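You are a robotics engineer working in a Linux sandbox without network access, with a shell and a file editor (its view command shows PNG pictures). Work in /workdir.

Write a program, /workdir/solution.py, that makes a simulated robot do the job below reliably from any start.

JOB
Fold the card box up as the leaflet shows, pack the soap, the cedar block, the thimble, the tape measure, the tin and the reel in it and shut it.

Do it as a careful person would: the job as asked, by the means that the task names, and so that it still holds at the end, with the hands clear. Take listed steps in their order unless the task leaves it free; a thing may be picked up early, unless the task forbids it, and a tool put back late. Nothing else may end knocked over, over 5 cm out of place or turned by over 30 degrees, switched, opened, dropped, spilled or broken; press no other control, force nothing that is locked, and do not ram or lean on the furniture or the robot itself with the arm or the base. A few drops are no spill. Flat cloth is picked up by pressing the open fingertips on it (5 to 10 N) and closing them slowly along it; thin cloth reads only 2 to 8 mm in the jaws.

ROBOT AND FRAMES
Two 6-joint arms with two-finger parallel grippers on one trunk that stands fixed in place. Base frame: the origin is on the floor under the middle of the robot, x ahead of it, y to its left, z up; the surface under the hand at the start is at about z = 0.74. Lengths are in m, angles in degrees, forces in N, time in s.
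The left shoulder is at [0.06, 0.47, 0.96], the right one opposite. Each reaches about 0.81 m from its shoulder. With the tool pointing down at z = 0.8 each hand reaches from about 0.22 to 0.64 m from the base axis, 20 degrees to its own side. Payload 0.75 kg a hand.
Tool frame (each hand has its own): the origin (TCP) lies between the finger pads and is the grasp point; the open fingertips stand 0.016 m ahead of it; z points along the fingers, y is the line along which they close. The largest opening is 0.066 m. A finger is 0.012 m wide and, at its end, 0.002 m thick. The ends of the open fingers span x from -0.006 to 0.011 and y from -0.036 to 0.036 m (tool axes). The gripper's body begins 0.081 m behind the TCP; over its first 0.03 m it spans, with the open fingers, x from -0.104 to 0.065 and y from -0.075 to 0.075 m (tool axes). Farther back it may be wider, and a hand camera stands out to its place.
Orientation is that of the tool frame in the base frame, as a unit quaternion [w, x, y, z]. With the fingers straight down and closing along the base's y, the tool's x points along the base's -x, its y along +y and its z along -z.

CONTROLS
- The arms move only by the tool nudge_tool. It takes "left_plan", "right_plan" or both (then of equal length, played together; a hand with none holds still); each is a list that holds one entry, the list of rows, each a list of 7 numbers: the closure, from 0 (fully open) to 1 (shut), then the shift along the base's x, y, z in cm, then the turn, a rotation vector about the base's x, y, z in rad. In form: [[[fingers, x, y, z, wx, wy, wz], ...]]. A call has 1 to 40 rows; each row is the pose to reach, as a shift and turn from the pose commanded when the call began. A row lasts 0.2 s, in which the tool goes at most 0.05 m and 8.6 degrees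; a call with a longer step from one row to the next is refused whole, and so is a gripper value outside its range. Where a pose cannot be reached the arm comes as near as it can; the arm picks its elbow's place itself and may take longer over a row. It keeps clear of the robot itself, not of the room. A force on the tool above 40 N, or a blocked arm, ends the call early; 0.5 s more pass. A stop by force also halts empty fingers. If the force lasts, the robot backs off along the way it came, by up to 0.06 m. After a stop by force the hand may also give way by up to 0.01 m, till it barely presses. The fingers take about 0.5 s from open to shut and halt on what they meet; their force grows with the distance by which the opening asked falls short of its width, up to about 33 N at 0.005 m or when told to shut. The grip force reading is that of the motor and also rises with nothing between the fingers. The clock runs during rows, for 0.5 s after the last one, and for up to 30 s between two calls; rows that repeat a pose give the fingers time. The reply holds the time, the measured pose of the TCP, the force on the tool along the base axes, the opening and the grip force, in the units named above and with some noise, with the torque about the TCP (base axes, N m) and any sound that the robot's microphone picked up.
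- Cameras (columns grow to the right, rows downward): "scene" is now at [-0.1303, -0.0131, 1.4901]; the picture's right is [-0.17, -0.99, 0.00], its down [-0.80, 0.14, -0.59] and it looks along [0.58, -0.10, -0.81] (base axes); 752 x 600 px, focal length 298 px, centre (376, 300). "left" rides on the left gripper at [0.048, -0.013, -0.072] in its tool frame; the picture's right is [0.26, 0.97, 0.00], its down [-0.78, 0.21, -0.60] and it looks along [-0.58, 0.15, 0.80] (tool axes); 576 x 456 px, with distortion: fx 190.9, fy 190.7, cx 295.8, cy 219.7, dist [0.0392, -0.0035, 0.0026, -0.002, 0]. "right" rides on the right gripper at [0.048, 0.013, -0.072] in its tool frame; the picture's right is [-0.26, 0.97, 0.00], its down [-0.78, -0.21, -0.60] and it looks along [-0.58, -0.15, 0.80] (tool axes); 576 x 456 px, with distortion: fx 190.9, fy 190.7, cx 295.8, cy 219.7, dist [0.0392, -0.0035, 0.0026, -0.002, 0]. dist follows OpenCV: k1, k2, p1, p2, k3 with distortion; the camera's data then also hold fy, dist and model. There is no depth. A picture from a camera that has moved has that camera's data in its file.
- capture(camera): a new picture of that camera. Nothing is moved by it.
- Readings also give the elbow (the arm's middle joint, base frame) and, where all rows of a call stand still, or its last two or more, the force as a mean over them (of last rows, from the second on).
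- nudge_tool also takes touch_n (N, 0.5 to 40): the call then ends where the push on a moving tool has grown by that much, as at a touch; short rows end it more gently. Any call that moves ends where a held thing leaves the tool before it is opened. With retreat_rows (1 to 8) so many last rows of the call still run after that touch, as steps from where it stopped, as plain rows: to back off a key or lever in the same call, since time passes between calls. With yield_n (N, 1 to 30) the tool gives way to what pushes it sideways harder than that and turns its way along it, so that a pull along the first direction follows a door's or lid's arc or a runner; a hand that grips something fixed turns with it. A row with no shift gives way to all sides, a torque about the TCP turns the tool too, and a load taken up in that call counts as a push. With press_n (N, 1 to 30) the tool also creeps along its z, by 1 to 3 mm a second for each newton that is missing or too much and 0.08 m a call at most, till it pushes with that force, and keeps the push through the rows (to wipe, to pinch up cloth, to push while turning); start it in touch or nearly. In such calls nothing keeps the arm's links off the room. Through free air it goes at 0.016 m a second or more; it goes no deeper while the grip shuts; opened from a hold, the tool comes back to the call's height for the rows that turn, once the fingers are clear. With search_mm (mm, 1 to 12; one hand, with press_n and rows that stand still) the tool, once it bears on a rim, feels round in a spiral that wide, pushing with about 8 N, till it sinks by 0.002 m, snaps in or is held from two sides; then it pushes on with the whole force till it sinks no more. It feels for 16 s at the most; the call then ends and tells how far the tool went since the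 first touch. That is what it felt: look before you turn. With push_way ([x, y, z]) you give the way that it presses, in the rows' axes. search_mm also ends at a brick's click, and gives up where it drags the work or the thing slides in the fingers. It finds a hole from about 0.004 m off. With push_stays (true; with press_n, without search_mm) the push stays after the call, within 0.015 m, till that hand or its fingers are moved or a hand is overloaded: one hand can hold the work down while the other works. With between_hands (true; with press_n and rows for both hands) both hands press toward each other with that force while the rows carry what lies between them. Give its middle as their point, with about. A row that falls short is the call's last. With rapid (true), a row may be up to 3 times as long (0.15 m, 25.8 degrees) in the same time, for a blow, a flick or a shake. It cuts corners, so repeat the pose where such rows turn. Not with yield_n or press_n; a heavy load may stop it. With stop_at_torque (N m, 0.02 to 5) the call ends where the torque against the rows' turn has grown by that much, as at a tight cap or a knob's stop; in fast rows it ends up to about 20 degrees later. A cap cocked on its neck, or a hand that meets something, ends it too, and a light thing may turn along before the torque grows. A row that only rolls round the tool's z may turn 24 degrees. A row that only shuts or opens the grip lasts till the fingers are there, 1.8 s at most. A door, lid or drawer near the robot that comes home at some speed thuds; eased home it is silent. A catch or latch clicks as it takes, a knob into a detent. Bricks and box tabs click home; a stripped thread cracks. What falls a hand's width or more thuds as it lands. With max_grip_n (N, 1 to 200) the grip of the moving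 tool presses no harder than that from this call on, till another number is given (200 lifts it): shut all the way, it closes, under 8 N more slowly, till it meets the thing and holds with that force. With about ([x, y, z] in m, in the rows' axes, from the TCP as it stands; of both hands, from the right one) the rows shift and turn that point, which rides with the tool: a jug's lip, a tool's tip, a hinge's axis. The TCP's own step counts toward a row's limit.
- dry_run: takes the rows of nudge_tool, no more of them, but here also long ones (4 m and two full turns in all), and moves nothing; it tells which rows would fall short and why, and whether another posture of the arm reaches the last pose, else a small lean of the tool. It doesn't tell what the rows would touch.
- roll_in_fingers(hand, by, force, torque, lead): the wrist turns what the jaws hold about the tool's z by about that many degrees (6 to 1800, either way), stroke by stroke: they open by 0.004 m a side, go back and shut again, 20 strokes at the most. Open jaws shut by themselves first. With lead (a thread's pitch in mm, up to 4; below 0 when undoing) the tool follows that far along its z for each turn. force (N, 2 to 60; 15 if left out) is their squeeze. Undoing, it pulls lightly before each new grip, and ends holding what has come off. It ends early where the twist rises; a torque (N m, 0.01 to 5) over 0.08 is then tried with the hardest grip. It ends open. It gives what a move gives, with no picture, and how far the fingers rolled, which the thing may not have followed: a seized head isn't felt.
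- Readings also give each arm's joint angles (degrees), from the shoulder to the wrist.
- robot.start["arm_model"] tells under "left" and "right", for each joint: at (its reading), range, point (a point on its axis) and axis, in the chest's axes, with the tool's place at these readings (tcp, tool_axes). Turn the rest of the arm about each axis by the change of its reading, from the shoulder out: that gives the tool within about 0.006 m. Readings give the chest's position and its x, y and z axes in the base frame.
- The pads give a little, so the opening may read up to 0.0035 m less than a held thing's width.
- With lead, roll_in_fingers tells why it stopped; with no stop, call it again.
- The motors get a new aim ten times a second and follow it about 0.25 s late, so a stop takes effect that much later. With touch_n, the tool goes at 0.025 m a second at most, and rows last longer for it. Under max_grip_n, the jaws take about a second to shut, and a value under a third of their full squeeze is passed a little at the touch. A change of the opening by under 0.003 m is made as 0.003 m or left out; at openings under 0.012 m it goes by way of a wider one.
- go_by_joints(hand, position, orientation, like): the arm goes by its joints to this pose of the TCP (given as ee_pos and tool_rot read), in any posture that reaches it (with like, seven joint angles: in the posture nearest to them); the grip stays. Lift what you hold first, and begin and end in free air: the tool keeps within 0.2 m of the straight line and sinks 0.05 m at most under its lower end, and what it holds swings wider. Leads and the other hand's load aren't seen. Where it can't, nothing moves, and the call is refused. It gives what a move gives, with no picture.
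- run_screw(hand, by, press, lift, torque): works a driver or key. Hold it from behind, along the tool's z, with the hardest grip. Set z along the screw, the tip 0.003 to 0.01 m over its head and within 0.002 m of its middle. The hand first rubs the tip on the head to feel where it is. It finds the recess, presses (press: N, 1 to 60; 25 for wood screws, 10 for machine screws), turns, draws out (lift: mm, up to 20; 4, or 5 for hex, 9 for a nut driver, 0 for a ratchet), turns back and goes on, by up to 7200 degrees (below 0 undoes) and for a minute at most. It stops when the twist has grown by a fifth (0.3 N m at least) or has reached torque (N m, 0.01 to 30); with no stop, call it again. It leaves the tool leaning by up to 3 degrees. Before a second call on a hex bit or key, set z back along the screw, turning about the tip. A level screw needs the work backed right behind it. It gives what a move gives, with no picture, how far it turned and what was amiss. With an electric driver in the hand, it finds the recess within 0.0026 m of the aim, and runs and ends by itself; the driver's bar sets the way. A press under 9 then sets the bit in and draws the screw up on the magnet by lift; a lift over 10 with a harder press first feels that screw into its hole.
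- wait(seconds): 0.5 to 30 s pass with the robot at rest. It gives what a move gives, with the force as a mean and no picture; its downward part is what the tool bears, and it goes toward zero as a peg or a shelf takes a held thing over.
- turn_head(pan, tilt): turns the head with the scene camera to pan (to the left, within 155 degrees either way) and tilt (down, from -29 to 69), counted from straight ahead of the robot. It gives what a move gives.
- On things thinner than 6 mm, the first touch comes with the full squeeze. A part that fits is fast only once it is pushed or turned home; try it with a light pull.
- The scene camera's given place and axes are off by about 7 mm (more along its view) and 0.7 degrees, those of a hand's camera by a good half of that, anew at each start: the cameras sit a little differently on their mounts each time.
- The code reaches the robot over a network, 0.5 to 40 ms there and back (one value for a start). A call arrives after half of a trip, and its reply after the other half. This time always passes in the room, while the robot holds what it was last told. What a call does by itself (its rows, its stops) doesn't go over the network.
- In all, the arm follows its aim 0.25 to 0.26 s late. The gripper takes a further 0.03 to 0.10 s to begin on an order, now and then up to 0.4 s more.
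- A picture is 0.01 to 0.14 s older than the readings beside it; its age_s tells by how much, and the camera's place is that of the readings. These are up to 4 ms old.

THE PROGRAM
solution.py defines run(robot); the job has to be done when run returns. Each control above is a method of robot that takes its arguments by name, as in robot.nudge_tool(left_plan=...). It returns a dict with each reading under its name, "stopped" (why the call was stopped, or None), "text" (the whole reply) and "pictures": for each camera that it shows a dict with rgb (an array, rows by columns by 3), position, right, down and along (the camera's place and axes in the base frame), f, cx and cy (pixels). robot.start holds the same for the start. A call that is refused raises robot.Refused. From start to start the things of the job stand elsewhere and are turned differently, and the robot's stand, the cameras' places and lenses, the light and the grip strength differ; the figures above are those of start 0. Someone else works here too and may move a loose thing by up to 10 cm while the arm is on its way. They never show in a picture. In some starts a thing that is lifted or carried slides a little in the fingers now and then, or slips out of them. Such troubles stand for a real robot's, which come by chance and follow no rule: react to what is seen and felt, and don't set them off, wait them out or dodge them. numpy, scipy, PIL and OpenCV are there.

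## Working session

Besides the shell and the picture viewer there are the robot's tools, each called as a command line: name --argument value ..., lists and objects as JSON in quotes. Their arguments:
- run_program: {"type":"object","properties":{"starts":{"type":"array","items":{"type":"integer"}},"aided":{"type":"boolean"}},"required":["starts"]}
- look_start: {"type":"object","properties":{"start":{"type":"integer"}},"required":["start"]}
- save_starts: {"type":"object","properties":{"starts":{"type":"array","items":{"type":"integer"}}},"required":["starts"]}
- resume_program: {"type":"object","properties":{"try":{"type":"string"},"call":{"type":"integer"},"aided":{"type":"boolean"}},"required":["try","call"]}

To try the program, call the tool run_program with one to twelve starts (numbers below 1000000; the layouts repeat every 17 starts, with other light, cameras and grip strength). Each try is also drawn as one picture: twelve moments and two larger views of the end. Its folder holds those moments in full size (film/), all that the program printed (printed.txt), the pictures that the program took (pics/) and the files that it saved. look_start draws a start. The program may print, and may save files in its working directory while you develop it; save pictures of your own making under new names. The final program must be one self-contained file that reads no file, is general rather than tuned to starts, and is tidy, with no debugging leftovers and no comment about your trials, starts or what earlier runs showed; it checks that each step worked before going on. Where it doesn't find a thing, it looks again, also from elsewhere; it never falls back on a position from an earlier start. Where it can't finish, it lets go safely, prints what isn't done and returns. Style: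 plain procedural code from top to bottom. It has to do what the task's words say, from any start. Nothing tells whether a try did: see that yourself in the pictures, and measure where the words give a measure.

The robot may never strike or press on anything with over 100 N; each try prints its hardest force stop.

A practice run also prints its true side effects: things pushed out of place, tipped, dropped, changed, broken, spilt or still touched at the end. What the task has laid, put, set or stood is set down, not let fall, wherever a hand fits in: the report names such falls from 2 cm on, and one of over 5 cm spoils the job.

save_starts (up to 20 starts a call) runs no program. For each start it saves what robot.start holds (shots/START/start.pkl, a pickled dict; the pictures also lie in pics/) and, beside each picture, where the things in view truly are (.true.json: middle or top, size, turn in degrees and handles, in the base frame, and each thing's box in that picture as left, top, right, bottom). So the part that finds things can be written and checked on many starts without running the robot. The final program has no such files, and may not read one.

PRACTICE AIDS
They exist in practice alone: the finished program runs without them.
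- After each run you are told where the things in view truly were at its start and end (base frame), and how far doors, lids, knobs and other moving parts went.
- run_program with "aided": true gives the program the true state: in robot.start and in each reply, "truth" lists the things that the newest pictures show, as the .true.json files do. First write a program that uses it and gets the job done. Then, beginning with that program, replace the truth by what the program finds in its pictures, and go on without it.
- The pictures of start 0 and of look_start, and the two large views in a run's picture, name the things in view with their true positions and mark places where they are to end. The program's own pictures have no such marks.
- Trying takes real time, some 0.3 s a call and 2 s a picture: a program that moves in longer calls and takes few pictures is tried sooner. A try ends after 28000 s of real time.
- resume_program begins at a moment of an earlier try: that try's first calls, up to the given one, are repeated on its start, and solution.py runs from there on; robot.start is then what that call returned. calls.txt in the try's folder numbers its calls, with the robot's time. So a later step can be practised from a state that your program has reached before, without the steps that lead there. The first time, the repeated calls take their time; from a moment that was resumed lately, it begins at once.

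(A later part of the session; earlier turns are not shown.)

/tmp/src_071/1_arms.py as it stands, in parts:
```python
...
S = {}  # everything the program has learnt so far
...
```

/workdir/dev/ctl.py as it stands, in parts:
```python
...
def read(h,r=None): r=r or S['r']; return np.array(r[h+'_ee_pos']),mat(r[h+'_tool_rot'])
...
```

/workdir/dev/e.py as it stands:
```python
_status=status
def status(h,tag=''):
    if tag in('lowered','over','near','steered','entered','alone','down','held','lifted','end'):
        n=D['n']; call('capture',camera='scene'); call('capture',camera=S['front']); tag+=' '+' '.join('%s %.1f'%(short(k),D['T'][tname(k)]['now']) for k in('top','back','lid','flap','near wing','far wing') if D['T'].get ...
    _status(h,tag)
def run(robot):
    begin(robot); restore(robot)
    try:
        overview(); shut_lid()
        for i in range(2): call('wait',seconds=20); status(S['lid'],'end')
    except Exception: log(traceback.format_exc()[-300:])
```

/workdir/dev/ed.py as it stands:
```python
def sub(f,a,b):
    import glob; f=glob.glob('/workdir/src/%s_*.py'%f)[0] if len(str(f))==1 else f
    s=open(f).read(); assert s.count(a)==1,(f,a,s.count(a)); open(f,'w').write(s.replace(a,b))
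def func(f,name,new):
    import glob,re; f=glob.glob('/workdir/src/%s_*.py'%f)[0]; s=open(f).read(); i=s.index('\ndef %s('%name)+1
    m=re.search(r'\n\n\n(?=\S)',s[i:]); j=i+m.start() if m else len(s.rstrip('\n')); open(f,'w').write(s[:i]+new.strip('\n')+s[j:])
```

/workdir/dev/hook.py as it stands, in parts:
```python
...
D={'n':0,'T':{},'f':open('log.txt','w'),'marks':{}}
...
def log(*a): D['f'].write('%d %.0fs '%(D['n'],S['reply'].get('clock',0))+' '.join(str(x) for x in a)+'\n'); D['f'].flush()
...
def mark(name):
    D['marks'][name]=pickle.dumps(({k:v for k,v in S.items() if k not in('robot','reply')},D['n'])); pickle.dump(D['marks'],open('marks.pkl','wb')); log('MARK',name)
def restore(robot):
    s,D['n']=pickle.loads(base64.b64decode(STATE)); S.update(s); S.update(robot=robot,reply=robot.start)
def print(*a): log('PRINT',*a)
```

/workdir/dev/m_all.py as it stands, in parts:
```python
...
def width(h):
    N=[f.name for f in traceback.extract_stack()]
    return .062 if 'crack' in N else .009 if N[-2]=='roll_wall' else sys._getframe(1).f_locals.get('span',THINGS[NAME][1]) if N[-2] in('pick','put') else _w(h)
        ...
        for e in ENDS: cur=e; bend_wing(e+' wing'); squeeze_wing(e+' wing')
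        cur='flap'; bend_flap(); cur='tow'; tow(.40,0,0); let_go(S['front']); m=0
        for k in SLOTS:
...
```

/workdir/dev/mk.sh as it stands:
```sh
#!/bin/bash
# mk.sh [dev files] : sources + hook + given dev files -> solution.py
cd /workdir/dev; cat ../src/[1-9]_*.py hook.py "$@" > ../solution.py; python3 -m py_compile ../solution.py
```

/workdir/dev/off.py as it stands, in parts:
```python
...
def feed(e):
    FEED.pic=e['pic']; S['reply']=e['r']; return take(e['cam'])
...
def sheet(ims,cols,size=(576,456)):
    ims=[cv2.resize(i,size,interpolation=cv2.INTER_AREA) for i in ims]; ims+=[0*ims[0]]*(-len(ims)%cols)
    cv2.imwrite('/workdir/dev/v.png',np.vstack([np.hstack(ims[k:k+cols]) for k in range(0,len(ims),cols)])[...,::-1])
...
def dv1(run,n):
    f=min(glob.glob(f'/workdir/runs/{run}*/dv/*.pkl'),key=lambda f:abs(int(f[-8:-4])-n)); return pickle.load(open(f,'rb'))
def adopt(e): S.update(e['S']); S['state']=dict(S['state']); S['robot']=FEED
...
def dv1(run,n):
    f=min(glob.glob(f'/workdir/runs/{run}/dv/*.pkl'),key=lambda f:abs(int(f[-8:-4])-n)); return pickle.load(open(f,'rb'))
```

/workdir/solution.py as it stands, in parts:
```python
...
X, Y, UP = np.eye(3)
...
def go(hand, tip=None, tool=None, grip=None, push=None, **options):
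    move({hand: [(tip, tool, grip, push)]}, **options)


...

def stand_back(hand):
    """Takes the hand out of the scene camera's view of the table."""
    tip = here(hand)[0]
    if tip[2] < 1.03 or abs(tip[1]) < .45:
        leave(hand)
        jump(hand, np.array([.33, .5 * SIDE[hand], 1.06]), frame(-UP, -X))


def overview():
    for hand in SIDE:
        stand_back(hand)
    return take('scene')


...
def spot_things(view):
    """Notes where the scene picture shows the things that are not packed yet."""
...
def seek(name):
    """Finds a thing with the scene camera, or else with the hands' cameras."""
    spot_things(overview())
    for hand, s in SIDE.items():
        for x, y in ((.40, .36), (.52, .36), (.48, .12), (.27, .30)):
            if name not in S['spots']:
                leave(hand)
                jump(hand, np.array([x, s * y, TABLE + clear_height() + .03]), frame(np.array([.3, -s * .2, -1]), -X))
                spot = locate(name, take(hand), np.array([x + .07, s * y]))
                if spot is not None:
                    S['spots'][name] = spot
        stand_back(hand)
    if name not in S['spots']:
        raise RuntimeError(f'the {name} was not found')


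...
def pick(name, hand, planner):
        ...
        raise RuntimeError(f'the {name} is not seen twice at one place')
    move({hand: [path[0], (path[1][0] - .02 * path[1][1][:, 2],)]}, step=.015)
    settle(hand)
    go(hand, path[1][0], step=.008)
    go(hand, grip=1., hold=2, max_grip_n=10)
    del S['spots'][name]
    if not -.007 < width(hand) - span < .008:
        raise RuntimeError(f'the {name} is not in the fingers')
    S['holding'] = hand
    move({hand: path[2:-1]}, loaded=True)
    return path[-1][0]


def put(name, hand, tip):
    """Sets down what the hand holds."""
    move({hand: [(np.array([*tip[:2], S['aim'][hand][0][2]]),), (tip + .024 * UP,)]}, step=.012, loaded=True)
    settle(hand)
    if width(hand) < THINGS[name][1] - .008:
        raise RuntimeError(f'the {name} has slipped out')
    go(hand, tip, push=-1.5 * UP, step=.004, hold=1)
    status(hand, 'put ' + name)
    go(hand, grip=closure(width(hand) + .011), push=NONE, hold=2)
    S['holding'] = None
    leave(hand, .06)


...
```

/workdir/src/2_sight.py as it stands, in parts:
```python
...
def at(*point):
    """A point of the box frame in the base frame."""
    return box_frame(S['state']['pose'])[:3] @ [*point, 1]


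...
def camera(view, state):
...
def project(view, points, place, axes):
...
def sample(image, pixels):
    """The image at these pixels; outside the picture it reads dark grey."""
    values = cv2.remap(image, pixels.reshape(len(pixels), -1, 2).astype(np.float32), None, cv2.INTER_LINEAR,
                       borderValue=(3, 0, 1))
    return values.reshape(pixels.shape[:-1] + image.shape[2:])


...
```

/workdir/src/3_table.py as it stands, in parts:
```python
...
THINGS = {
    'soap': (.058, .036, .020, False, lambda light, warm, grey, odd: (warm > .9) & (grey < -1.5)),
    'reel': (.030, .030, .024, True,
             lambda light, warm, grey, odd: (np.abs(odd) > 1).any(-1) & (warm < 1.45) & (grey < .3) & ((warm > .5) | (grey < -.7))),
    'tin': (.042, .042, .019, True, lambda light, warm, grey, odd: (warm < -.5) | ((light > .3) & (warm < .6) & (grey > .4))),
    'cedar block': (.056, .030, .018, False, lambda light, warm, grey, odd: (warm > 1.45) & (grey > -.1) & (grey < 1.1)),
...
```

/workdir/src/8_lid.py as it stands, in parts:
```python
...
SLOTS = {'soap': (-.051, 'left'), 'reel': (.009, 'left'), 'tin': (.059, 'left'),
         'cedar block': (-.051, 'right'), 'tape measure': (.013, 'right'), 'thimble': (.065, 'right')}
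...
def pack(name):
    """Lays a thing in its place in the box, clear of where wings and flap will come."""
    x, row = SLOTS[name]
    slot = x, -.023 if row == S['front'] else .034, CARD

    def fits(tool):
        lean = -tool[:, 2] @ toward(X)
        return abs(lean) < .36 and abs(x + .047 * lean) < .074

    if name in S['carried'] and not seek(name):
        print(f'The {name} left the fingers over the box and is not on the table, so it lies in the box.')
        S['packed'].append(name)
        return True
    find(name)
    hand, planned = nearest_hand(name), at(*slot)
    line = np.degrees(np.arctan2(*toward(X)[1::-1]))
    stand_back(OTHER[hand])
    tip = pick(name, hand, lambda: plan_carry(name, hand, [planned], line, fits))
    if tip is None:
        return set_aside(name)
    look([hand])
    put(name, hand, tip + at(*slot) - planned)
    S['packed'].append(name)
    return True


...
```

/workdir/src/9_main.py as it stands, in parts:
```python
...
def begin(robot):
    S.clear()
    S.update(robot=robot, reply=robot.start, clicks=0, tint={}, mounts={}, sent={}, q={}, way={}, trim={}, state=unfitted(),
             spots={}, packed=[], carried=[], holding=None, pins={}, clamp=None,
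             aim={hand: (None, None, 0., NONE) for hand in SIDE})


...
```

```bash
cd /workdir && python3 - <<'E'
exec(open('dev/off.py').read())
ims=[]
for n in (630,726,736,740):
    e=dv1('077_start0',n); adopt(e); v=feed(e)
    im=e['pic']['rgb']
    if e['cam']=='scene': im=im[230:400,270:485]
    ims.append(im)
    if n==736:
        for name,(x,row) in SLOTS.items():
            p=at(x,-.023 if row==S['front'] else .034,.003+THINGS[name][2])
            px=project(v,p[None],*camera(v,S['state'])); print(name,px,sample(v['image'],px))
sheet(ims,2,(720,570))
E
```

```text
soap [[362.51  305.544]] [[ 5.017  1.421 -1.998]]
reel [[361.798 320.32 ]] [[ 4.919  1.065 -0.165]]
tin [[361.229 335.321]] [[5.18  0.213 0.845]]
cedar block [[380.672 306.141]] [[4.594 1.972 0.606]]
tape measure [[380.775 322.974]] [[5.185 0.337 0.758]]
thimble [[380.921 336.523]] [[5.015 0.271 0.704]]
```

View /workdir/dev/v.png

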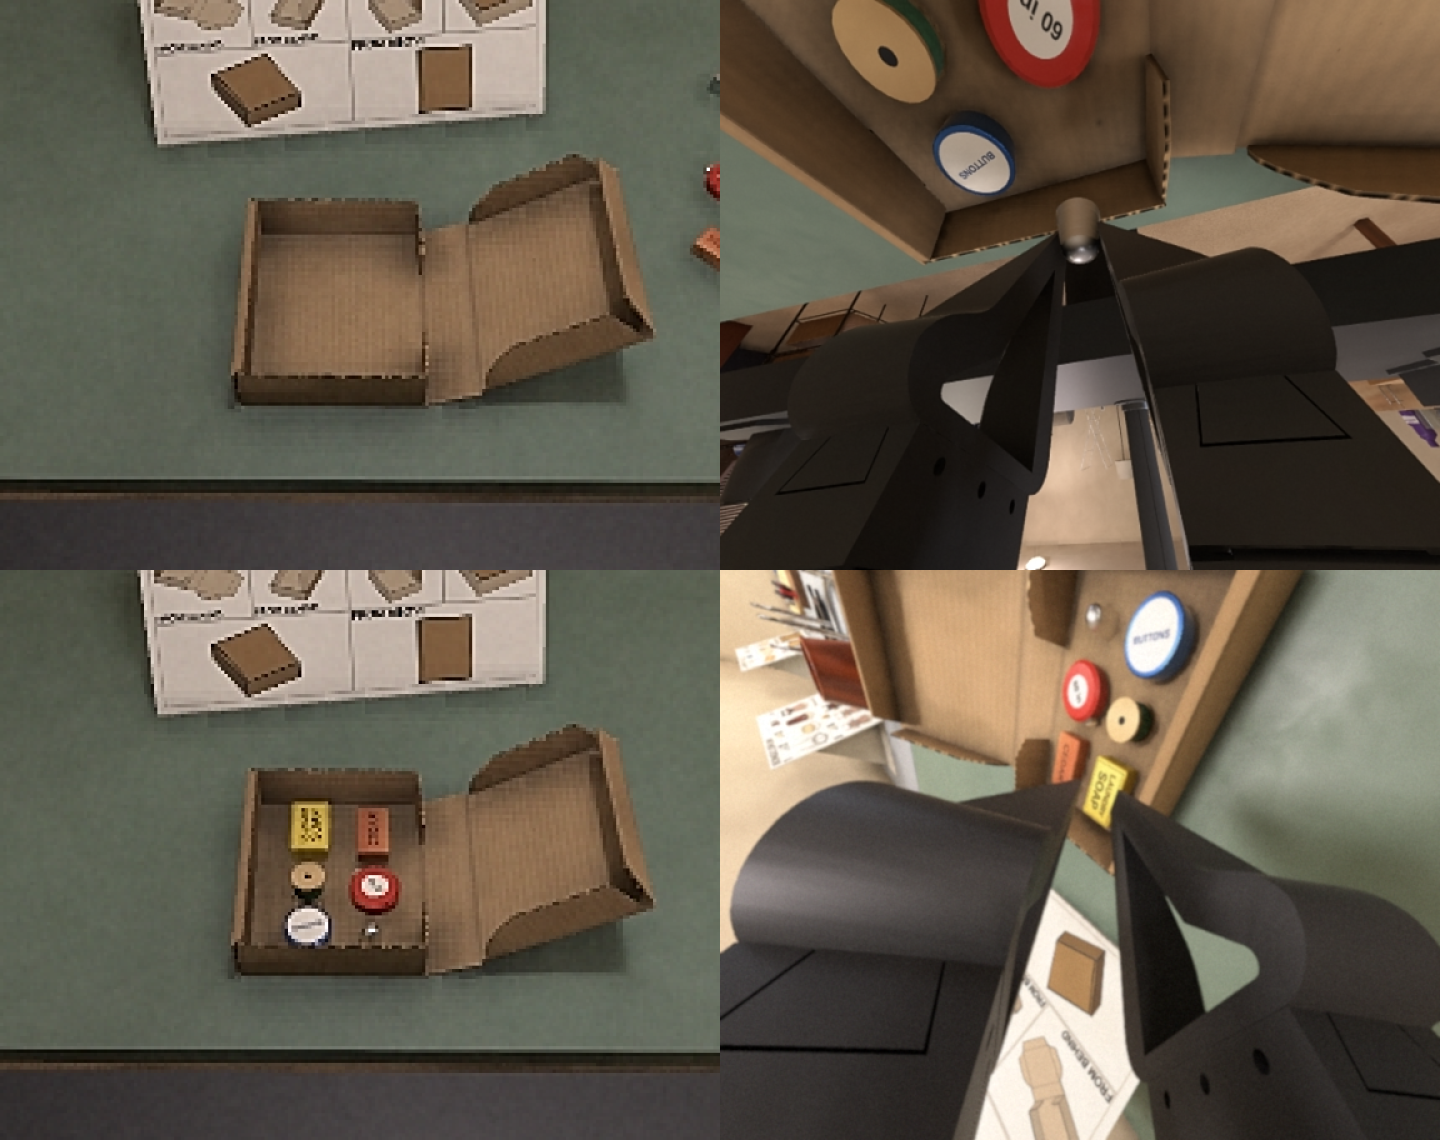

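```bash
cd /workdir && python3 - <<'E'
exec(open('dev/ed.py').read())
sub(9,"carried=[], ","on_the_way=set(), ")
sub(8,'''    if name in S['carried'] and not seek(name):
        print(f'The {name} left the fingers over the box and is not on the table, so it lies in the box.')
''','''    if name in S['on_the_way'] and not seek(name):
        print(f'The {name} left the fingers on its way and is not on the table: it is taken to lie in the box.')
''')
sub(5,"    S['holding'] = hand\n","    S['holding'] = hand\n    S['on_the_way'].add(name)\n")
sub(5,'''    if width(hand) < THINGS[name][1] - .008:
        raise RuntimeError(f'the {name} has slipped out')
    go(hand, tip, push=-1.5 * UP, step=.004, hold=1)
    status(hand, 'put ' + name)
''','''    go(hand, tip, push=-1.5 * UP, step=.004, hold=1)
    status(hand, 'put ' + name)
    if width(hand) < THINGS[name][1] - .008:
        raise RuntimeError(f'the {name} has slipped out')
''')
sub(5,"    S['holding'] = None\n","    S['holding'] = None\n    S['on_the_way'].remove(name)\n")
sub(5,"                stand_back(hand)\n    return name in","        stand_back(hand)\n    return name in")
sub(5,'''    if name not in S['spots']:
        spot_things(overview())
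    for hand''','''    if name in S['spots']:
        return True
    spot_things(overview())
    for hand''')
s=open('dev/hook.py').read()
s+='''_achieve=achieve
def achieve(step,*a,**k):
    D['i']=D.get('i',0)+1
    if D['i']<=S.get('i',0): return
    try: _achieve(step,*a,**k)
    except Exception: log(traceback.format_exc()[-300:]); raise
    S['i']=D['i']; mark(' '.join([step.__name__,*a]))
    if ' '.join([step.__name__,*a])==globals().get('STOP'): raise RuntimeError('STOP')
if 'STATE' in globals():
    _begin=begin
    def begin(robot): _begin(robot); restore(robot)
'''
open('dev/hook.py','w').write(s)
open('dev/mk.sh','w').write('''#!/bin/bash
# mk.sh [st.py] [more dev files] : (state) + sources + hook + given dev files -> solution.py
cd /workdir/dev; pre=; if [ "$1" = st.py ]; then pre=st.py; shift; fi; cat ../src/[1-9]_*.py $pre hook.py "$@" > ../solution.py; python3 -m py_compile ../solution.py
''')
open('dev/fin.sh','w').write('''#!/bin/bash
# the final program: the sources without the status lines
cd /workdir; cat src/[1-9]_*.py | grep -v '^ *status(' > solution.py; python3 -m py_compile solution.py; wc -l solution.py
''')
s=open('dev/e.py').read().split('def run')[0]; open('dev/e.py','w').write(s.replace("'lowered','over','near','steered','entered','alone','down','held','lifted','end'","'near','steered','entered','lifted'").replace("if tag in","if D['T'] and tag in"))
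E
chmod +x dev/fin.sh; cat dev/e.py; sed -i "s/cur='tow'; tow(.40,0,0); let_go(S\['front'\]);/cur='tow'; tow(.40,0,0); let_go(S['front']); overview();/" dev/m_all.py; cat dev/sim.py | head -40; python3 dev/m_all.py 5 2>&1 | cut -c1-200 | head -20
```

```text
_status=status
def status(h,tag=''):
    if D['T'] and tag in('near','steered','entered','lifted'):
        n=D['n']; call('capture',camera='scene'); call('capture',camera=S['front']); tag+=' '+' '.join('%s %.1f'%(short(k),D['T'][tname(k)]['now']) for k in('top','back','lid','flap','near wing','far wing') if D['T'].get(tname(k),{'n':0})['n']>n)+' box %.4f %.4f'%tuple(D['T']['card box']['centre'][:2])
    _status(h,tag)
# a robot without physics that moves as told: for reach checks and syntax
exec(open('/workdir/dev/off.py').read())
class Mock:
    class Refused(Exception): pass
    def __init__(s):
        s.q={h:np.radians([45,8,85,0,88,45.]) for h in SIDE}; s.g={h:0. for h in SIDE}; s.t=0; s.calls=0; s.w=.002; s.start=s.reply()
    def reply(s):
        r=dict(clock=s.t,text='',stopped=None); s.calls+=1
        for h in SIDE:
            p,R=chain(h,s.q[h])[:2]; x,y,z,w=Rotation.from_matrix(R).as_quat()
            r.update({h+'_ee_pos':p,h+'_tool_rot':[w,x,y,z],h+'_joint angles':np.degrees(np.insert(s.q[h],2,0)),h+'_force':[0,0,0],h+'_grip_width':max(s.w or 0,.066*(1-s.g[h]))})
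        return r
    def go_by_joints(s,hand,position,orientation,like): s.q[hand]=np.radians(np.delete(like,2)); s.t+=2.5; return s.reply()
    def nudge_tool(s,**k):
        for h in SIDE:
            if h+'_plan' in k:
                p,R=chain(h,s.q[h])[:2]; last=np.zeros(7); n=len(k[h+'_plan'][0])
                for w in np.array(k[h+'_plan'][0]):
                    if np.linalg.norm(w[1:4]-last[1:4])>5 or np.linalg.norm(rotvec(rot(w[4:])@rot(last[4:]).T))>.15: raise s.Refused('row too long %s'%(w-last))
                    last=w; Q=rot(w[4:])@R; s.q[h]=inverse(h,p+w[1:4]/100+Q@TIP,Q,s.q[h]); s.g[h]=w[0]
                    if s.q[h] is None: raise s.Refused('beyond reach')
        s.t+=.5+.2*n; return s.reply()
    def wait(s,seconds): s.t+=seconds; return s.reply()
def settle(*a,**k): pass
def take(c): return None
def look(c,e=()): return 1
def status(*a): pass
def log(*a): pass
def mark(*a): pass
def setup(pose,fh='left',edge=.25,leaflet=.68,**A):
    begin(Mock()); S.update(front=fh,lid=OTHER[fh],edge=edge,leaflet=leaflet,ends=(-.6,.5)); S['state'].update({k.replace('_',' '):v for k,v in A.items()},pose=np.array(pose,float))
    for h in SIDE: resume(h); stand_back(h)
def here(h): return S['aim'][h][:2] if S['aim'][h][0] is not None else (lambda p,R:(p+R@TIP,R))(*chain(h,joints(h))[:2])
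0 ok 959 s 415 calls 4 1 cpu 2
1 ok 939 s 405 calls 4 0 cpu 2
2 ok 935 s 407 calls 4 0 cpu 2
3 ok 963 s 425 calls 6 0 cpu 2
4 ok 948 s 415 calls 5 0 cpu 3
5 ok 945 s 407 calls 4 0 cpu 3
6 ok 922 s 395 calls 3 0 cpu 2
7 ok 952 s 417 calls 5 0 cpu 3
8 ok 937 s 408 calls 3 0 cpu 3
9 ok 952 s 416 calls 4 0 cpu 3
10 ok 901 s 385 calls 2 0 cpu 2
11 ok 956 s 415 calls 4 1 cpu 3
12 ok 950 s 416 calls 4 0 cpu 3
13 ok 962 s 416 calls 3 1 cpu 3
14 ok 934 s 406 calls 3 0 cpu 3
15 ok 938 s 406 calls 3 0 cpu 3
16 ok 947 s 416 calls 4 0 cpu 3
pin near {25: 34, 40: 17}
crack near {0: 17}
sweep near {0: 11, 5: 4, 10: 1, 15: 1}
```

```bash
cd /workdir && dev/mk.sh e.py
```

```text
(no output)
```

run_program --starts '[1,6,9,13]' --aided true

```text
start 1: the program ran to its end; ended at 652 s after 355 calls; force stops 0; side effects: none; picture: runs/081_start1/film.png
truly, at the start (base frame, m): card box middle [0.418, -0.011, 0.741], turned -164.0 degrees; soap middle [0.49, 0.216, 0.75], turned 140.0 degrees; card box inside top [0.418, -0.013, 0.743], turned -164.0 degrees; cedar block middle [0.421, -0.495, 0.749], turned 135.0 degrees; thimble middle [0.299, -0.313, 0.751], turned -119.0 degrees; tape measure middle [0.541, -0.481, 0.748], turned 35.0 degrees; tin middle [0.646, 0.115, 0.749], turned 18.0 degrees; reel middle [0.335, 0.228, 0.752], turned 76.0 degrees; card box wall top middle [0.381, 0.117, 0.741], turned to -0.0 degrees (shut 90.0, open 0.0); card box front wall middle [0.389, 0.091, 0.741], turned to -0.0 degrees (shut 90.0, open 0.0); card box inner wall middle [0.374, 0.143, 0.741], turned to 0.0 degrees (shut 90.0, open 0.0); card box right front ear middle [0.272, 0.059, 0.741], turned to -0.0 degrees (shut 90.0, open 0.0); card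 box right side middle [0.302, -0.044, 0.741], turned to 0.0 degrees (shut 90.0, open 0.0); card box right lid wing middle [0.368, -0.243, 0.741], turned to 0.0 degrees (shut 90.0, open 0.0); card box left front ear middle [0.504, 0.125, 0.741], turned to -0.0 degrees (shut 90.0, open 0.0); card box right back ear middle [0.33, -0.145, 0.741], turned to 0.0 degrees (shut 90.0, open 0.0)
truly, at the end (base frame, m): card box middle [0.455, 0.056, 0.741], turned 178.0 degrees; soap middle [0.483, 0.402, 0.75], turned 0.0 degrees; card box inside top [0.455, 0.054, 0.743], turned 178.0 degrees; cedar block middle [0.421, -0.495, 0.749], turned 135.0 degrees; thimble middle [0.293, -0.404, 0.751], turned -119.0 degrees; tape measure middle [0.541, -0.481, 0.748], turned 35.0 degrees; tin middle [0.737, 0.117, 0.749], turned 20.0 degrees; reel middle [0.336, 0.402, 0.752], turned 76.0 degrees; card box lid flap middle [0.444, -0.246, 0.742], turned to 0.0 degrees (shut 90.0, open 0.0)
truly, parts that move: card box wall top turns from 90 (shut) to 0 (open) degrees: -0 at the start, -0 to 0.1 on the way, 0.1 at the end; card box front wall turns from 90 (shut) to 0 (open) degrees: -0 at the start, -0 to 0.1 on the way, 0 at the end; card box inner wall turns from 90 (shut) to 0 (open) degrees: 0 at the start, 0 to 0 on the way, -0 at the end; card box right front ear turns from 90 (shut) to 0 (open) degrees: -0 at the start, -0 to -0 on the way, 0 at the end; card box right side turns from 90 (shut) to 0 (open) degrees: 0 at the start, 0 to 14.9 on the way, 0 at the end; card box right lid wing turns from 90 (shut) to 0 (open) degrees: 0 at the start, 0 to 0 on the way, 0 at the end; card box left front ear turns from 90 (shut) to 0 (open) degrees: -0 at the start, -0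 to -0 on the way, 0 at the end; card box right back ear turns from 90 (shut) to 0 (open) degrees: 0 at the start, 0 to 0 on the way, 0 at the end

start 6: the program ran to its end; ended at 679 s after 397 calls; force stops 0; side effects: none; picture: runs/081_start6/film.png
truly, at the start (base frame, m): card box middle [0.452, -0.073, 0.741], turned 12.0 degrees; soap middle [0.428, 0.318, 0.75], turned 37.0 degrees; card box inside top [0.452, -0.071, 0.743], turned 12.0 degrees; cedar block middle [0.617, -0.493, 0.749], turned -94.0 degrees; thimble middle [0.487, -0.321, 0.751], turned 158.0 degrees; tape measure middle [0.703, -0.363, 0.748], turned 53.0 degrees; tin middle [0.392, 0.415, 0.749], turned 146.0 degrees; reel middle [0.343, 0.308, 0.752], turned -77.0 degrees; card box left lid wing middle [0.301, 0.109, 0.741], turned to 0.0 degrees (shut 90.0, open 0.0); card box lid middle [0.41, 0.129, 0.741], turned to 0.0 degrees (shut 90.0, open 0.0); card box left back ear middle [0.313, 0.005, 0.741], turned to 0.0 degrees (shut 90.0, open 0.0); card box lid flap middle [0.391, 0.223, 0.741], turned to 0.0 degrees (shut 90.0, open 0.0); card box back wall middle [0.431, 0.03, 0.741], turned to -0.0 degrees (shut 90.0, open 0.0); card box left side middle [0.334, -0.098, 0.741], turned to 0.0 degrees (shut 90.0, open 0.0); card box left front ear middle [0.356, -0.203, 0.741], turned to -0.0 degrees (shut 90.0, open 0.0); card box right lid wing middle [0.518, 0.154, 0.741], turned to 0.0 degrees (shut 90.0, open 0.0)
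truly, at the end (base frame, m): card box middle [0.46, -0.055, 0.742], turned 3.0 degrees; soap middle [0.477, 0.403, 0.75], turned -1.0 degrees; card box inside top [0.46, -0.053, 0.743], turned 3.0 degrees; cedar block middle [0.617, -0.493, 0.749], turned -94.0 degrees; thimble middle [0.485, -0.399, 0.751], turned 158.0 degrees; tape measure middle [0.703, -0.363, 0.748], turned 53.0 degrees; tin middle [0.392, 0.415, 0.749], turned 146.0 degrees; reel middle [0.346, 0.482, 0.752], turned -78.0 degrees; card box lid flap middle [0.442, 0.247, 0.742], turned to 0.0 degrees (shut 90.0, open 0.0)
truly, parts that move: card box left lid wing turns from 90 (shut) to 0 (open) degrees: 0 at the start, 0 to 0 on the way, 0 at the end; card box lid turns from 90 (shut) to 0 (open) degrees: 0 at the start, 0 to 0 on the way, -0 at the end; card box left back ear turns from 90 (shut) to 0 (open) degrees: 0 at the start, 0 to 0 on the way, 0 at the end; card box lid flap turns from 90 (shut) to 0 (open) degrees: 0 at the start, 0 to 0 on the way, 0 at the end; card box back wall turns from 90 (shut) to 0 (open) degrees: -0 at the start, -0 to -0 on the way, 0 at the end; card box left side turns from 90 (shut) to 0 (open) degrees: 0 at the start, 0 to 14.9 on the way, 0 at the end; card box left front ear turns from 90 (shut) to 0 (open) degrees: -0 at the start, -0 to -0 on the way, 0 at the end; card box right lid wing turns from 90 (shut) to 0 (open) degrees: 0 at the start, 0 to 0 on the way, 0 at the end

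start 9: the program ran to its end; ended at 1722 s after 1072 calls; force stops 0; side effects: none; picture: runs/081_start9/film.png
truly, at the start (base frame, m): card box middle [0.477, -0.007, 0.741], turned 171.0 degrees; soap middle [0.47, 0.279, 0.75], turned -73.0 degrees; card box inside top [0.476, -0.009, 0.743], turned 171.0 degrees; cedar block middle [0.652, -0.227, 0.749], turned 110.0 degrees; thimble middle [0.511, -0.423, 0.751], turned 9.0 degrees; tape measure middle [0.599, -0.387, 0.748], turned 6.0 degrees; tin middle [0.652, 0.231, 0.749], turned 102.0 degrees; reel middle [0.55, 0.23, 0.752], turned 82.0 degrees; card box right lid wing middle [0.335, -0.197, 0.741], turned to 0.0 degrees (shut 90.0, open 0.0); card box lid middle [0.445, -0.211, 0.741], turned to -0.0 degrees (shut 90.0, open 0.0); card box lid flap middle [0.43, -0.306, 0.741], turned to 0.0 degrees (shut 90.0, open 0.0); card box right back ear middle [0.342, -0.093, 0.741], turned to 0.0 degrees (shut 90.0, open 0.0); card box back wall middle [0.46, -0.112, 0.741], turned to -0.0 degrees (shut 90.0, open 0.0); card box left lid wing middle [0.554, -0.231, 0.741], turned to 0.0 degrees (shut 90.0, open 0.0); card box right side middle [0.357, 0.011, 0.741], turned to 0.0 degrees (shut 90.0, open 0.0); card box left back ear middle [0.58, -0.13, 0.741], turned to 0.0 degrees (shut 90.0, open 0.0)
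truly, at the end (base frame, m): card box middle [0.481, 0.031, 0.741], turned -173.0 degrees; soap middle [0.524, 0.058, 0.753], turned 7.0 degrees; card box inside top [0.481, 0.029, 0.743], turned -173.0 degrees; cedar block middle [0.514, 0.013, 0.752], turned -179.0 degrees; thimble middle [0.398, 0.005, 0.754], turned 17.0 degrees; tape measure middle [0.462, -0.012, 0.751], turned 21.0 degrees; tin middle [0.419, 0.046, 0.752], turned 109.0 degrees; reel middle [0.465, 0.053, 0.755], turned 88.0 degrees
truly, parts that move: card box right lid wing turns from 90 (shut) to 0 (open) degrees: 0 at the start, -0.4 to 164.8 on the way, 103.5 at the end; card box lid turns from 90 (shut) to 0 (open) degrees: -0 at the start, -0.5 to 99.4 on the way, 60.3 at the end; card box lid flap turns from 90 (shut) to 0 (open) degrees: 0 at the start, -27.8 to 106.7 on the way, 50.1 at the end; card box right back ear turns from 90 (shut) to 0 (open) degrees: 0 at the start, -2.5 to 172 on the way, 103.6 at the end; card box back wall turns from 90 (shut) to 0 (open) degrees: -0 at the start, -1.4 to 92.5 on the way, 52.4 at the end; card box left lid wing turns from 90 (shut) to 0 (open) degrees: 0 at the start, 0 to 172 on the way, 107.6 at the end; card box right side turns from 90 (shut) to 0 (open) degrees: 0 at the start, 0 to 135.6 on the way, 88.8 at the end; card box left back ear turns from 90 (shut) to 0 (open) degrees: 0 at the start, -1.1 to 168.9 on the way, 103.5 at the end

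start 13: the program ran to its end; ended at 699 s after 424 calls; force stops 0; side effects: none; picture: runs/081_start13/film.png
truly, at the start (base frame, m): card box middle [0.447, 0.075, 0.741], turned 166.0 degrees; soap middle [0.505, 0.413, 0.75], turned 101.0 degrees; card box inside top [0.446, 0.073, 0.743], turned 166.0 degrees; cedar block middle [0.357, -0.328, 0.749], turned -131.0 degrees; thimble middle [0.526, -0.262, 0.751], turned -92.0 degrees; tape measure middle [0.698, -0.305, 0.748], turned 48.0 degrees; tin middle [0.289, 0.393, 0.749], turned 140.0 degrees; reel middle [0.643, 0.093, 0.752], turned 53.0 degrees; card box lid middle [0.397, -0.125, 0.741], turned to 0.0 degrees (shut 90.0, open 0.0); card box lid flap middle [0.374, -0.219, 0.741], turned to 0.0 degrees (shut 90.0, open 0.0); card box right lid wing middle [0.289, -0.102, 0.741], turned to 0.0 degrees (shut 90.0, open 0.0); card box right front ear middle [0.356, 0.208, 0.741], turned to -0.0 degrees (shut 90.0, open 0.0); card box left lid wing middle [0.503, -0.155, 0.741], turned to 0.0 degrees (shut 90.0, open 0.0); card box back wall middle [0.421, -0.028, 0.741], turned to -0.0 degrees (shut 90.0, open 0.0); card box wall top middle [0.479, 0.204, 0.741], turned to -0.0 degrees (shut 90.0, open 0.0); card box front wall middle [0.472, 0.177, 0.741], turned to -0.0 degrees (shut 90.0, open 0.0)
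truly, at the end (base frame, m): card box middle [0.445, 0.063, 0.742], turned 177.0 degrees; soap middle [0.505, 0.413, 0.75], turned 101.0 degrees; card box inside top [0.445, 0.061, 0.743], turned 177.0 degrees; cedar block middle [0.353, -0.398, 0.749], turned 180.0 degrees; thimble middle [0.522, -0.399, 0.751], turned -93.0 degrees; tape measure middle [0.698, -0.305, 0.748], turned 48.0 degrees; tin middle [0.289, 0.393, 0.749], turned 140.0 degrees; reel middle [0.393, 0.402, 0.752], turned 67.0 degrees; drum head middle [0.368, -0.755, 0.749], turned -90.0 degrees; drum shell middle [0.565, -0.72, 0.802], turned -90.0 degrees; card box lid flap middle [0.431, -0.239, 0.742], turned to 0.0 degrees (shut 90.0, open 0.0)
truly, parts that move: card box lid turns from 90 (shut) to 0 (open) degrees: 0 at the start, 0 to 0 on the way, 0 at the end; card box lid flap turns from 90 (shut) to 0 (open) degrees: 0 at the start, 0 to 0 on the way, 0 at the end; card box right lid wing turns from 90 (shut) to 0 (open) degrees: 0 at the start, 0 to 0 on the way, 0 at the end; card box right front ear turns from 90 (shut) to 0 (open) degrees: -0 at the start, -0 to 0.1 on the way, 0.1 at the end; card box left lid wing turns from 90 (shut) to 0 (open) degrees: 0 at the start, 0 to 0.1 on the way, 0 at the end; card box back wall turns from 90 (shut) to 0 (open) degrees: -0 at the start, -0 to -0 on the way, -0 at the end; card box wall top turns from 90 (shut) to 0 (open) degrees: -0 at the start, -0 to 0.1 on the way, 0.1 at the end; card box front wall turns from 90 (shut) to 0 (open) degrees: -0 at the start, -0 to 0.1 on the way, 0 at the end
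```

```bash
cd /workdir; for s in 1 6 13; do echo "== $s"; grep -v "chose\|locate" runs/081_start$s/log.txt | cut -c1-150 | head -42; done
```

```text
== 1
28 31s MARK calibrate
39 55s    put soap l tip [-175.  -377.2    5.5] err [ 2.2 -0.7 -0.5] F [ 1. -2.  6.] w 0.0353 f 8.5
50 73s    put reel l tip [ -30.8 -418.1    4.6] err [ 1.6 -2.  -1.4] F [-0.  0.  0.] w 0.0266 f 7.8
63 94s PRINT clear table: the tin is not in the fingers
71 103s look l 0.92 0.413 -0.010 15.4 err -5 1 -0.6 | 
86 125s    put thimble r tip [225.2 344.5   4.2] err [ 3.4  0.8 -1.8] F [-1. -0.  1.] w 0.0171 f 9.6
90 129s MARK clear_table
94 133s look l 0.97 0.414 -0.010 15.3 err -4 1 -0.7 | 
101 141s look r 0.91 0.415 -0.009 15.3 err -3 3 -0.7 | 
111 149s look lr 0.91 0.443 0.049 5.1 err -3 3 -0.9 | 
115 151s look lr 0.93 0.448 0.057 1.4 err -3 1 -0.6 | 
121 158s look r 0.98 0.445 0.058 1.1 err -4 1 -0.9 | 
127 164s look l 0.97 0.446 0.059 1.0 err -3 2 -1.0 | 
133 182s    crack 6.5 l tip [113.1 -63.3   6.9] err [ 0.1 -1.3  0.5] F [ 5. -4. 20.] w 0.0598 f 8.4
135 196s    crack 9.5 l tip [113.4 -63.3   8.4] err [ 0.6 -1.3  0.4] F [ 4. -4. 19.] w 0.0574 f 9.9
141 204s look l 0.95 0.447 0.060 1.2 err -3 3 -0.8 | 
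147 215s look lr 0.92 0.447 0.060 0.3 err -4 3 -0.7 | nS 126(0)
148 216s    lag -6 l tip [ 45.8 -45.2  30.4] err [-6.9 -5.2  0.1] F [ 2. -1.  1.] w 0.0308 f 0.1
150 231s    peak l tip [ 45.8 -45.2  30.1] err [-6.9 -5.2 -0.2] F [ 1. -1.  0.] w 0.0308 f 0.1
156 236s look l 0.91 0.447 0.059 0.4 err -4 2 -0.6 | nS 2(0)
160 240s look l 0.96 0.449 0.060 0.2 err -2 3 -0.8 | 
166 258s    crack 6.5 l tip [113.  -63.2   6.6] err [-0.3 -1.2  0.1] F [ 5. -4. 19.] w 0.0605 f 9.2
168 272s    crack 9.5 l tip [112.5 -63.1   8.3] err [-0.6 -1.1  0.3] F [ 4. -3. 20.] w 0.0598 f 9.9
174 280s look l 0.96 0.449 0.060 0.3 err -3 3 -0.7 | 
180 291s look lr 0.94 0.448 0.059 -0.6 err -5 2 -0.6 | nS 126(0)
181 292s    lag -5 l tip [ 46.5 -44.2  30.3] err [-6.1 -4.2 -0. ] F [ 4. -3.  1.] w 0.0301 f 0.1
183 307s    peak l tip [ 45.7 -43.9  30.5] err [-6.9 -3.9  0.2] F [ 3. -2.  1.] w 0.0301 f 0.0
189 312s look l 0.92 0.449 0.058 -0.6 err -4 2 -0.6 | nS 2(0)
193 315s look l 0.94 0.450 0.059 -0.7 err -3 3 -0.7 | 
199 333s    crack 6.5 l tip [113.7 -64.8   6.7] err [-0.2 -2.8  0.4] F [ 6. -5. 21.] w 0.0584 f 10.0
201 346s    crack 9.5 l tip [113.3 -64.6   8. ] err [-0.4 -2.6  0.2] F [ 6. -6. 21.] w 0.0581 f 8.5
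207 355s look l 0.97 0.450 0.059 -0.7 err -3 3 -0.7 | 
213 366s look lr 0.95 0.451 0.057 -2.2 err -5 2 -0.2 | nS 126(0)
214 367s    lag -5 l tip [ 46.5 -45.2  30. ] err [-6.2 -5.2 -0.3] F [ 5. -3.  0.] w 0.029 f 0.0
216 382s    peak l tip [ 45.7 -44.8  29.7] err [-7.  -4.8 -0.6] F [ 4. -4.  2.] w 0.029 f 0.0
222 388s look l 0.91 0.452 0.057 -2.4 err -4 2 -0.4 | nS 2(0)
226 391s look l 0.97 0.453 0.057 -2.5 err -3 2 -0.5 | 
232 409s    crack 6.5 l tip [113.7 -64.    6.8] err [-0.4 -2.   0.4] F [ 5. -3. 19.] w 0.0588 f 9.8
234 422s    crack 9.5 l tip [113.  -63.6   8.2] err [-0.8 -1.6  0.3] F [ 4. -3. 19.] w 0.0584 f 9.8
240 430s look l 0.94 0.453 0.058 -2.5 err -3 3 -0.5 | 
246 441s look lr 0.95 0.454 0.056 -3.6 err -4 2 -0.6 | nS 126(0)
247 442s    lag -5 l tip [ 47.  -44.8  30. ] err [-5.7 -4.8 -0.3] F [ 7. -4.  2.] w 0.029 f 0.0
== 6
28 31s MARK calibrate
40 50s    put soap l tip [-123.5  459.     4. ] err [ 2.8  0.3 -2. ] F [0. 1. 5.] w 0.0354 f 10.1
53 71s    put reel l tip [ -7.9 564.5   3.9] err [ 2.5  0.1 -2.1] F [-0.  0.  1.] w 0.0265 f 9.0
64 89s    put thimble r tip [  37.3 -324.9    4.8] err [ 0.6 -0.3 -1.2] F [0. 0. 1.] w 0.017 f 9.3
69 95s MARK clear_table
73 100s look r 0.94 0.447 0.076 -11.7 err -5 3 0.3 | 
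79 107s look l 0.93 0.446 0.075 -11.7 err -6 2 0.3 | 
86 113s look lr 0.86 0.448 0.065 -5.6 err -6 -0 0.4 | 
90 115s look lr 0.82 0.450 0.060 -1.3 err -6 -0 -0.3 | 
96 121s look l 0.93 0.451 0.063 -1.2 err -6 4 -0.2 | 
103 128s look r 0.98 0.451 0.063 -1.3 err -6 4 -0.3 | 
109 146s    crack 6.5 r tip [113.7 -64.8   5.8] err [-0.3 -2.8 -0.6] F [ 6. -5. 19.] w 0.0596 f 9.9
111 159s    crack 9.5 r tip [113.1 -64.4   7.5] err [-0.7 -2.4 -0.4] F [ 5. -5. 21.] w 0.0591 f 9.4
117 168s look r 0.97 0.452 0.063 -1.2 err -6 4 -0.2 | 
123 179s look lr 0.95 0.452 0.062 -1.8 err -7 4 0.2 | nS 126(0)
124 180s    lag -6 r tip [ 46.7 -45.   29.5] err [-5.9 -5.  -0.9] F [ 5. -3.  1.] w 0.0294 f 0.0
126 195s    peak r tip [ 46.1 -44.2  29.5] err [-6.6 -4.2 -0.9] F [ 3. -3.  1.] w 0.0294 f 0.1
132 201s look r 0.91 0.453 0.062 -1.9 err -6 4 0.1 | nS 1(0)
136 204s look r 0.98 0.453 0.062 -1.9 err -6 4 0.1 | 
142 222s    crack 6.5 r tip [113.8 -64.1   5.8] err [-0.1 -2.1 -0.6] F [ 4. -4. 20.] w 0.0591 f 8.4
144 236s    crack 9.5 r tip [113.3 -63.6   7.4] err [-0.4 -1.6 -0.6] F [ 3. -2. 19.] w 0.0587 f 9.6
150 244s look r 0.96 0.454 0.062 -1.9 err -6 4 0.1 | 
156 255s look lr 0.96 0.455 0.061 -3.1 err -8 4 -0.1 | nS 126(0)
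157 256s    lag -5 r tip [ 47.7 -45.2  29.8] err [-5.  -5.2 -0.6] F [ 3. -3.  0.] w 0.029 f 0.1
159 271s    peak r tip [ 46.4 -44.7  29.9] err [-6.3 -4.7 -0.4] F [ 4. -4.  1.] w 0.029 f 0.1
165 276s look r 0.90 0.457 0.061 -3.2 err -6 4 -0.2 | nS 1(0)
169 279s look r 0.87 0.458 0.059 -3.0 err -5 2 -0.0 | 
176 289s look l 0.90 0.457 0.059 -3.2 err -6 3 -0.2 | 
184 295s look lr 0.79 0.454 0.061 -1.9 err -6 2 0.1 | 
190 301s look l 0.90 0.454 0.063 -2.0 err -6 4 0.0 | 
198 309s look r 0.97 0.454 0.062 -2.0 err -6 3 -0.0 | 
206 328s    crack 6.5 r tip [112.8 -60.3   6. ] err [ 0.2  1.7 -0.5] F [ 3. -1. 16.] w 0.0614 f 9.6
208 341s    crack 9.5 r tip [112.4 -60.5   7.5] err [ 0.   1.5 -0.6] F [ 4.  0. 17.] w 0.0607 f 9.5
214 349s look r 0.97 0.454 0.063 -2.1 err -6 4 -0.1 | 
220 360s look lr 0.95 0.453 0.063 -2.5 err -9 4 0.5 | nS 126(0)
221 361s    lag -5 r tip [ 46.7 -43.6  30.6] err [-5.9 -3.6  0.2] F [ 1. -0.  1.] w 0.0304 f 0.0
223 376s    peak r tip [ 46.3 -43.7  30. ] err [-6.4 -3.7 -0.4] F [ 0. -0.  1.] w 0.0304 f 0.1
229 382s look r 0.90 0.456 0.063 -2.7 err -6 4 0.3 | nS 2(0)
233 385s look r 0.89 0.456 0.061 -2.6 err -6 2 0.4 | 
242 396s look l 0.87 0.456 0.061 -2.7 err -6 3 0.3 | 
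249 401s look lr 0.79 0.455 0.060 -2.5 err -6 2 0.5 | 
253 403s look lr 0.80 0.453 0.059 -2.0 err -6 1 -0.0 | 
== 13
28 31s MARK calibrate
41 56s    put reel l tip [ 118.1 -308.7   10.5] err [-2.6  0.9  0.9] F [ 3. -0.  5.] w 0.0265 f 8.5
54 75s    put cedar block r tip [-23.9 479.1   4.4] err [ 2.6  1.  -1.6] F [-0.  0.  4.] w 0.0296 f 8.2
66 94s    put thimble r tip [-185.2  439.6    4.5] err [ 1.5  1.3 -1.5] F [ 0. -0.  2.] w 0.0168 f 8.2
71 101s MARK clear_table
75 108s look l 0.96 0.456 0.071 -14.1 err 9 -4 -0.1 | 
85 117s look r 0.97 0.455 0.070 -14.0 err 8 -4 -0.0 | 
92 122s look lr 0.92 0.456 0.066 -7.0 err 9 -4 -0.0 | 
96 124s look lr 0.89 0.453 0.061 -2.3 err 8 -4 -0.3 | 
102 131s look r 0.98 0.455 0.062 -2.3 err 9 -3 -0.3 | 
112 140s look l 0.96 0.455 0.062 -2.2 err 9 -3 -0.2 | 
119 159s    crack 6.5 l tip [111.9 -62.4   6.4] err [-0.5 -0.4 -0.1] F [ 4. -4. 24.] w 0.0612 f 9.1
121 172s    crack 9.5 l tip [103.4 -65.4   2.8] err [-8.8 -3.4 -5.3] F [-5.  2. 11.] w 0.0 f 1.5
127 179s look l 0.96 0.455 0.064 -1.8 err 9 -1 0.2 | 
133 189s look lr 0.93 0.456 0.064 -2.4 err 9 -1 -0.4 | nS 126(0)
134 190s    lag -4 l tip [ 47.  -44.6  30.8] err [-5.7 -4.6  0.5] F [ 2. -2.  1.] w 0.03 f 0.1
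136 206s    peak l tip [ 46.2 -43.8  30.5] err [-6.5 -3.8  0.2] F [ 3. -1.  1.] w 0.03 f 0.0
142 212s look l 0.90 0.456 0.062 -2.5 err 8 -3 -0.5 | nS 1(0)
146 214s look l 0.96 0.457 0.062 -2.6 err 9 -3 -0.6 | 
154 225s look r 0.94 0.457 0.061 -2.5 err 9 -4 -0.5 | 
163 233s look lr 0.87 0.452 0.061 -1.6 err 9 -3 -0.6 | 
169 239s look r 0.95 0.451 0.063 -1.6 err 9 -1 -0.6 | 
179 248s look l 0.97 0.451 0.062 -1.5 err 9 -2 -0.5 | 
187 268s    crack 6.5 l tip [111.6 -63.    6.3] err [-0.2 -1.  -0.3] F [ 4. -1. 18.] w 0.0624 f 8.9
189 282s    crack 9.5 l tip [104.5 -65.8   2.6] err [-7.1 -3.8 -5.6] F [-2.  1.  9.] w 0.0 f 2.3
195 289s look l 0.97 0.451 0.063 -1.3 err 9 -2 -0.3 | 
201 300s look lr 0.93 0.453 0.063 -2.6 err 9 -1 0.4 | nS 126(0)
202 301s    lag -4 l tip [ 48.2 -43.9  30.3] err [-4.4 -3.9 -0. ] F [ 4. -2.  1.] w 0.03 f 0.1
204 316s    peak l tip [ 46.9 -43.8  29.9] err [-5.8 -3.8 -0.4] F [ 4. -2.  1.] w 0.03 f 0.0
210 322s look l 0.90 0.453 0.063 -2.6 err 8 -2 0.4 | nS 2(0)
214 325s look l 0.96 0.454 0.063 -2.7 err 9 -2 0.3 | 
222 345s    crack 6.5 l tip [111.8 -62.7   6.3] err [-0.6 -0.7 -0.3] F [ 4. -3. 19.] w 0.062 f 8.7
224 358s    crack 9.5 l tip [104.1 -65.7   2.7] err [-8.1 -3.7 -5.5] F [-3. -0.  9.] w 0.0 f 1.0
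230 365s look l 0.96 0.453 0.064 -2.3 err 8 -2 -0.3 | 
237 376s look lr 0.94 0.454 0.063 -2.9 err 8 -2 0.1 | nS 126(0)
238 377s    lag -4 l tip [ 48.9 -43.7  29.7] err [-3.8 -3.7 -0.7] F [ 5. -3.  2.] w 0.03 f 0.1
240 392s    peak l tip [ 48.1 -43.   29.8] err [-4.5 -3.  -0.6] F [ 5. -4.  1.] w 0.03 f 0.1
246 398s look l 0.91 0.454 0.062 -2.9 err 8 -3 0.1 | nS 1(0)
250 401s look l 0.96 0.455 0.062 -2.9 err 9 -3 0.1 | 
257 420s    crack 6.5 l tip [111.8 -63.7   6.4] err [-0.3 -1.7 -0.1] F [ 6. -6. 22.] w 0.062 f 8.8
259 434s    crack 9.5 l tip [101.8 -66.5   2.7] err [-10.2  -4.5  -5.5] F [-4.  0.  9.] w 0.0 f 1.7
265 441s look l 0.97 0.454 0.063 -2.8 err 9 -2 0.2 | 
```

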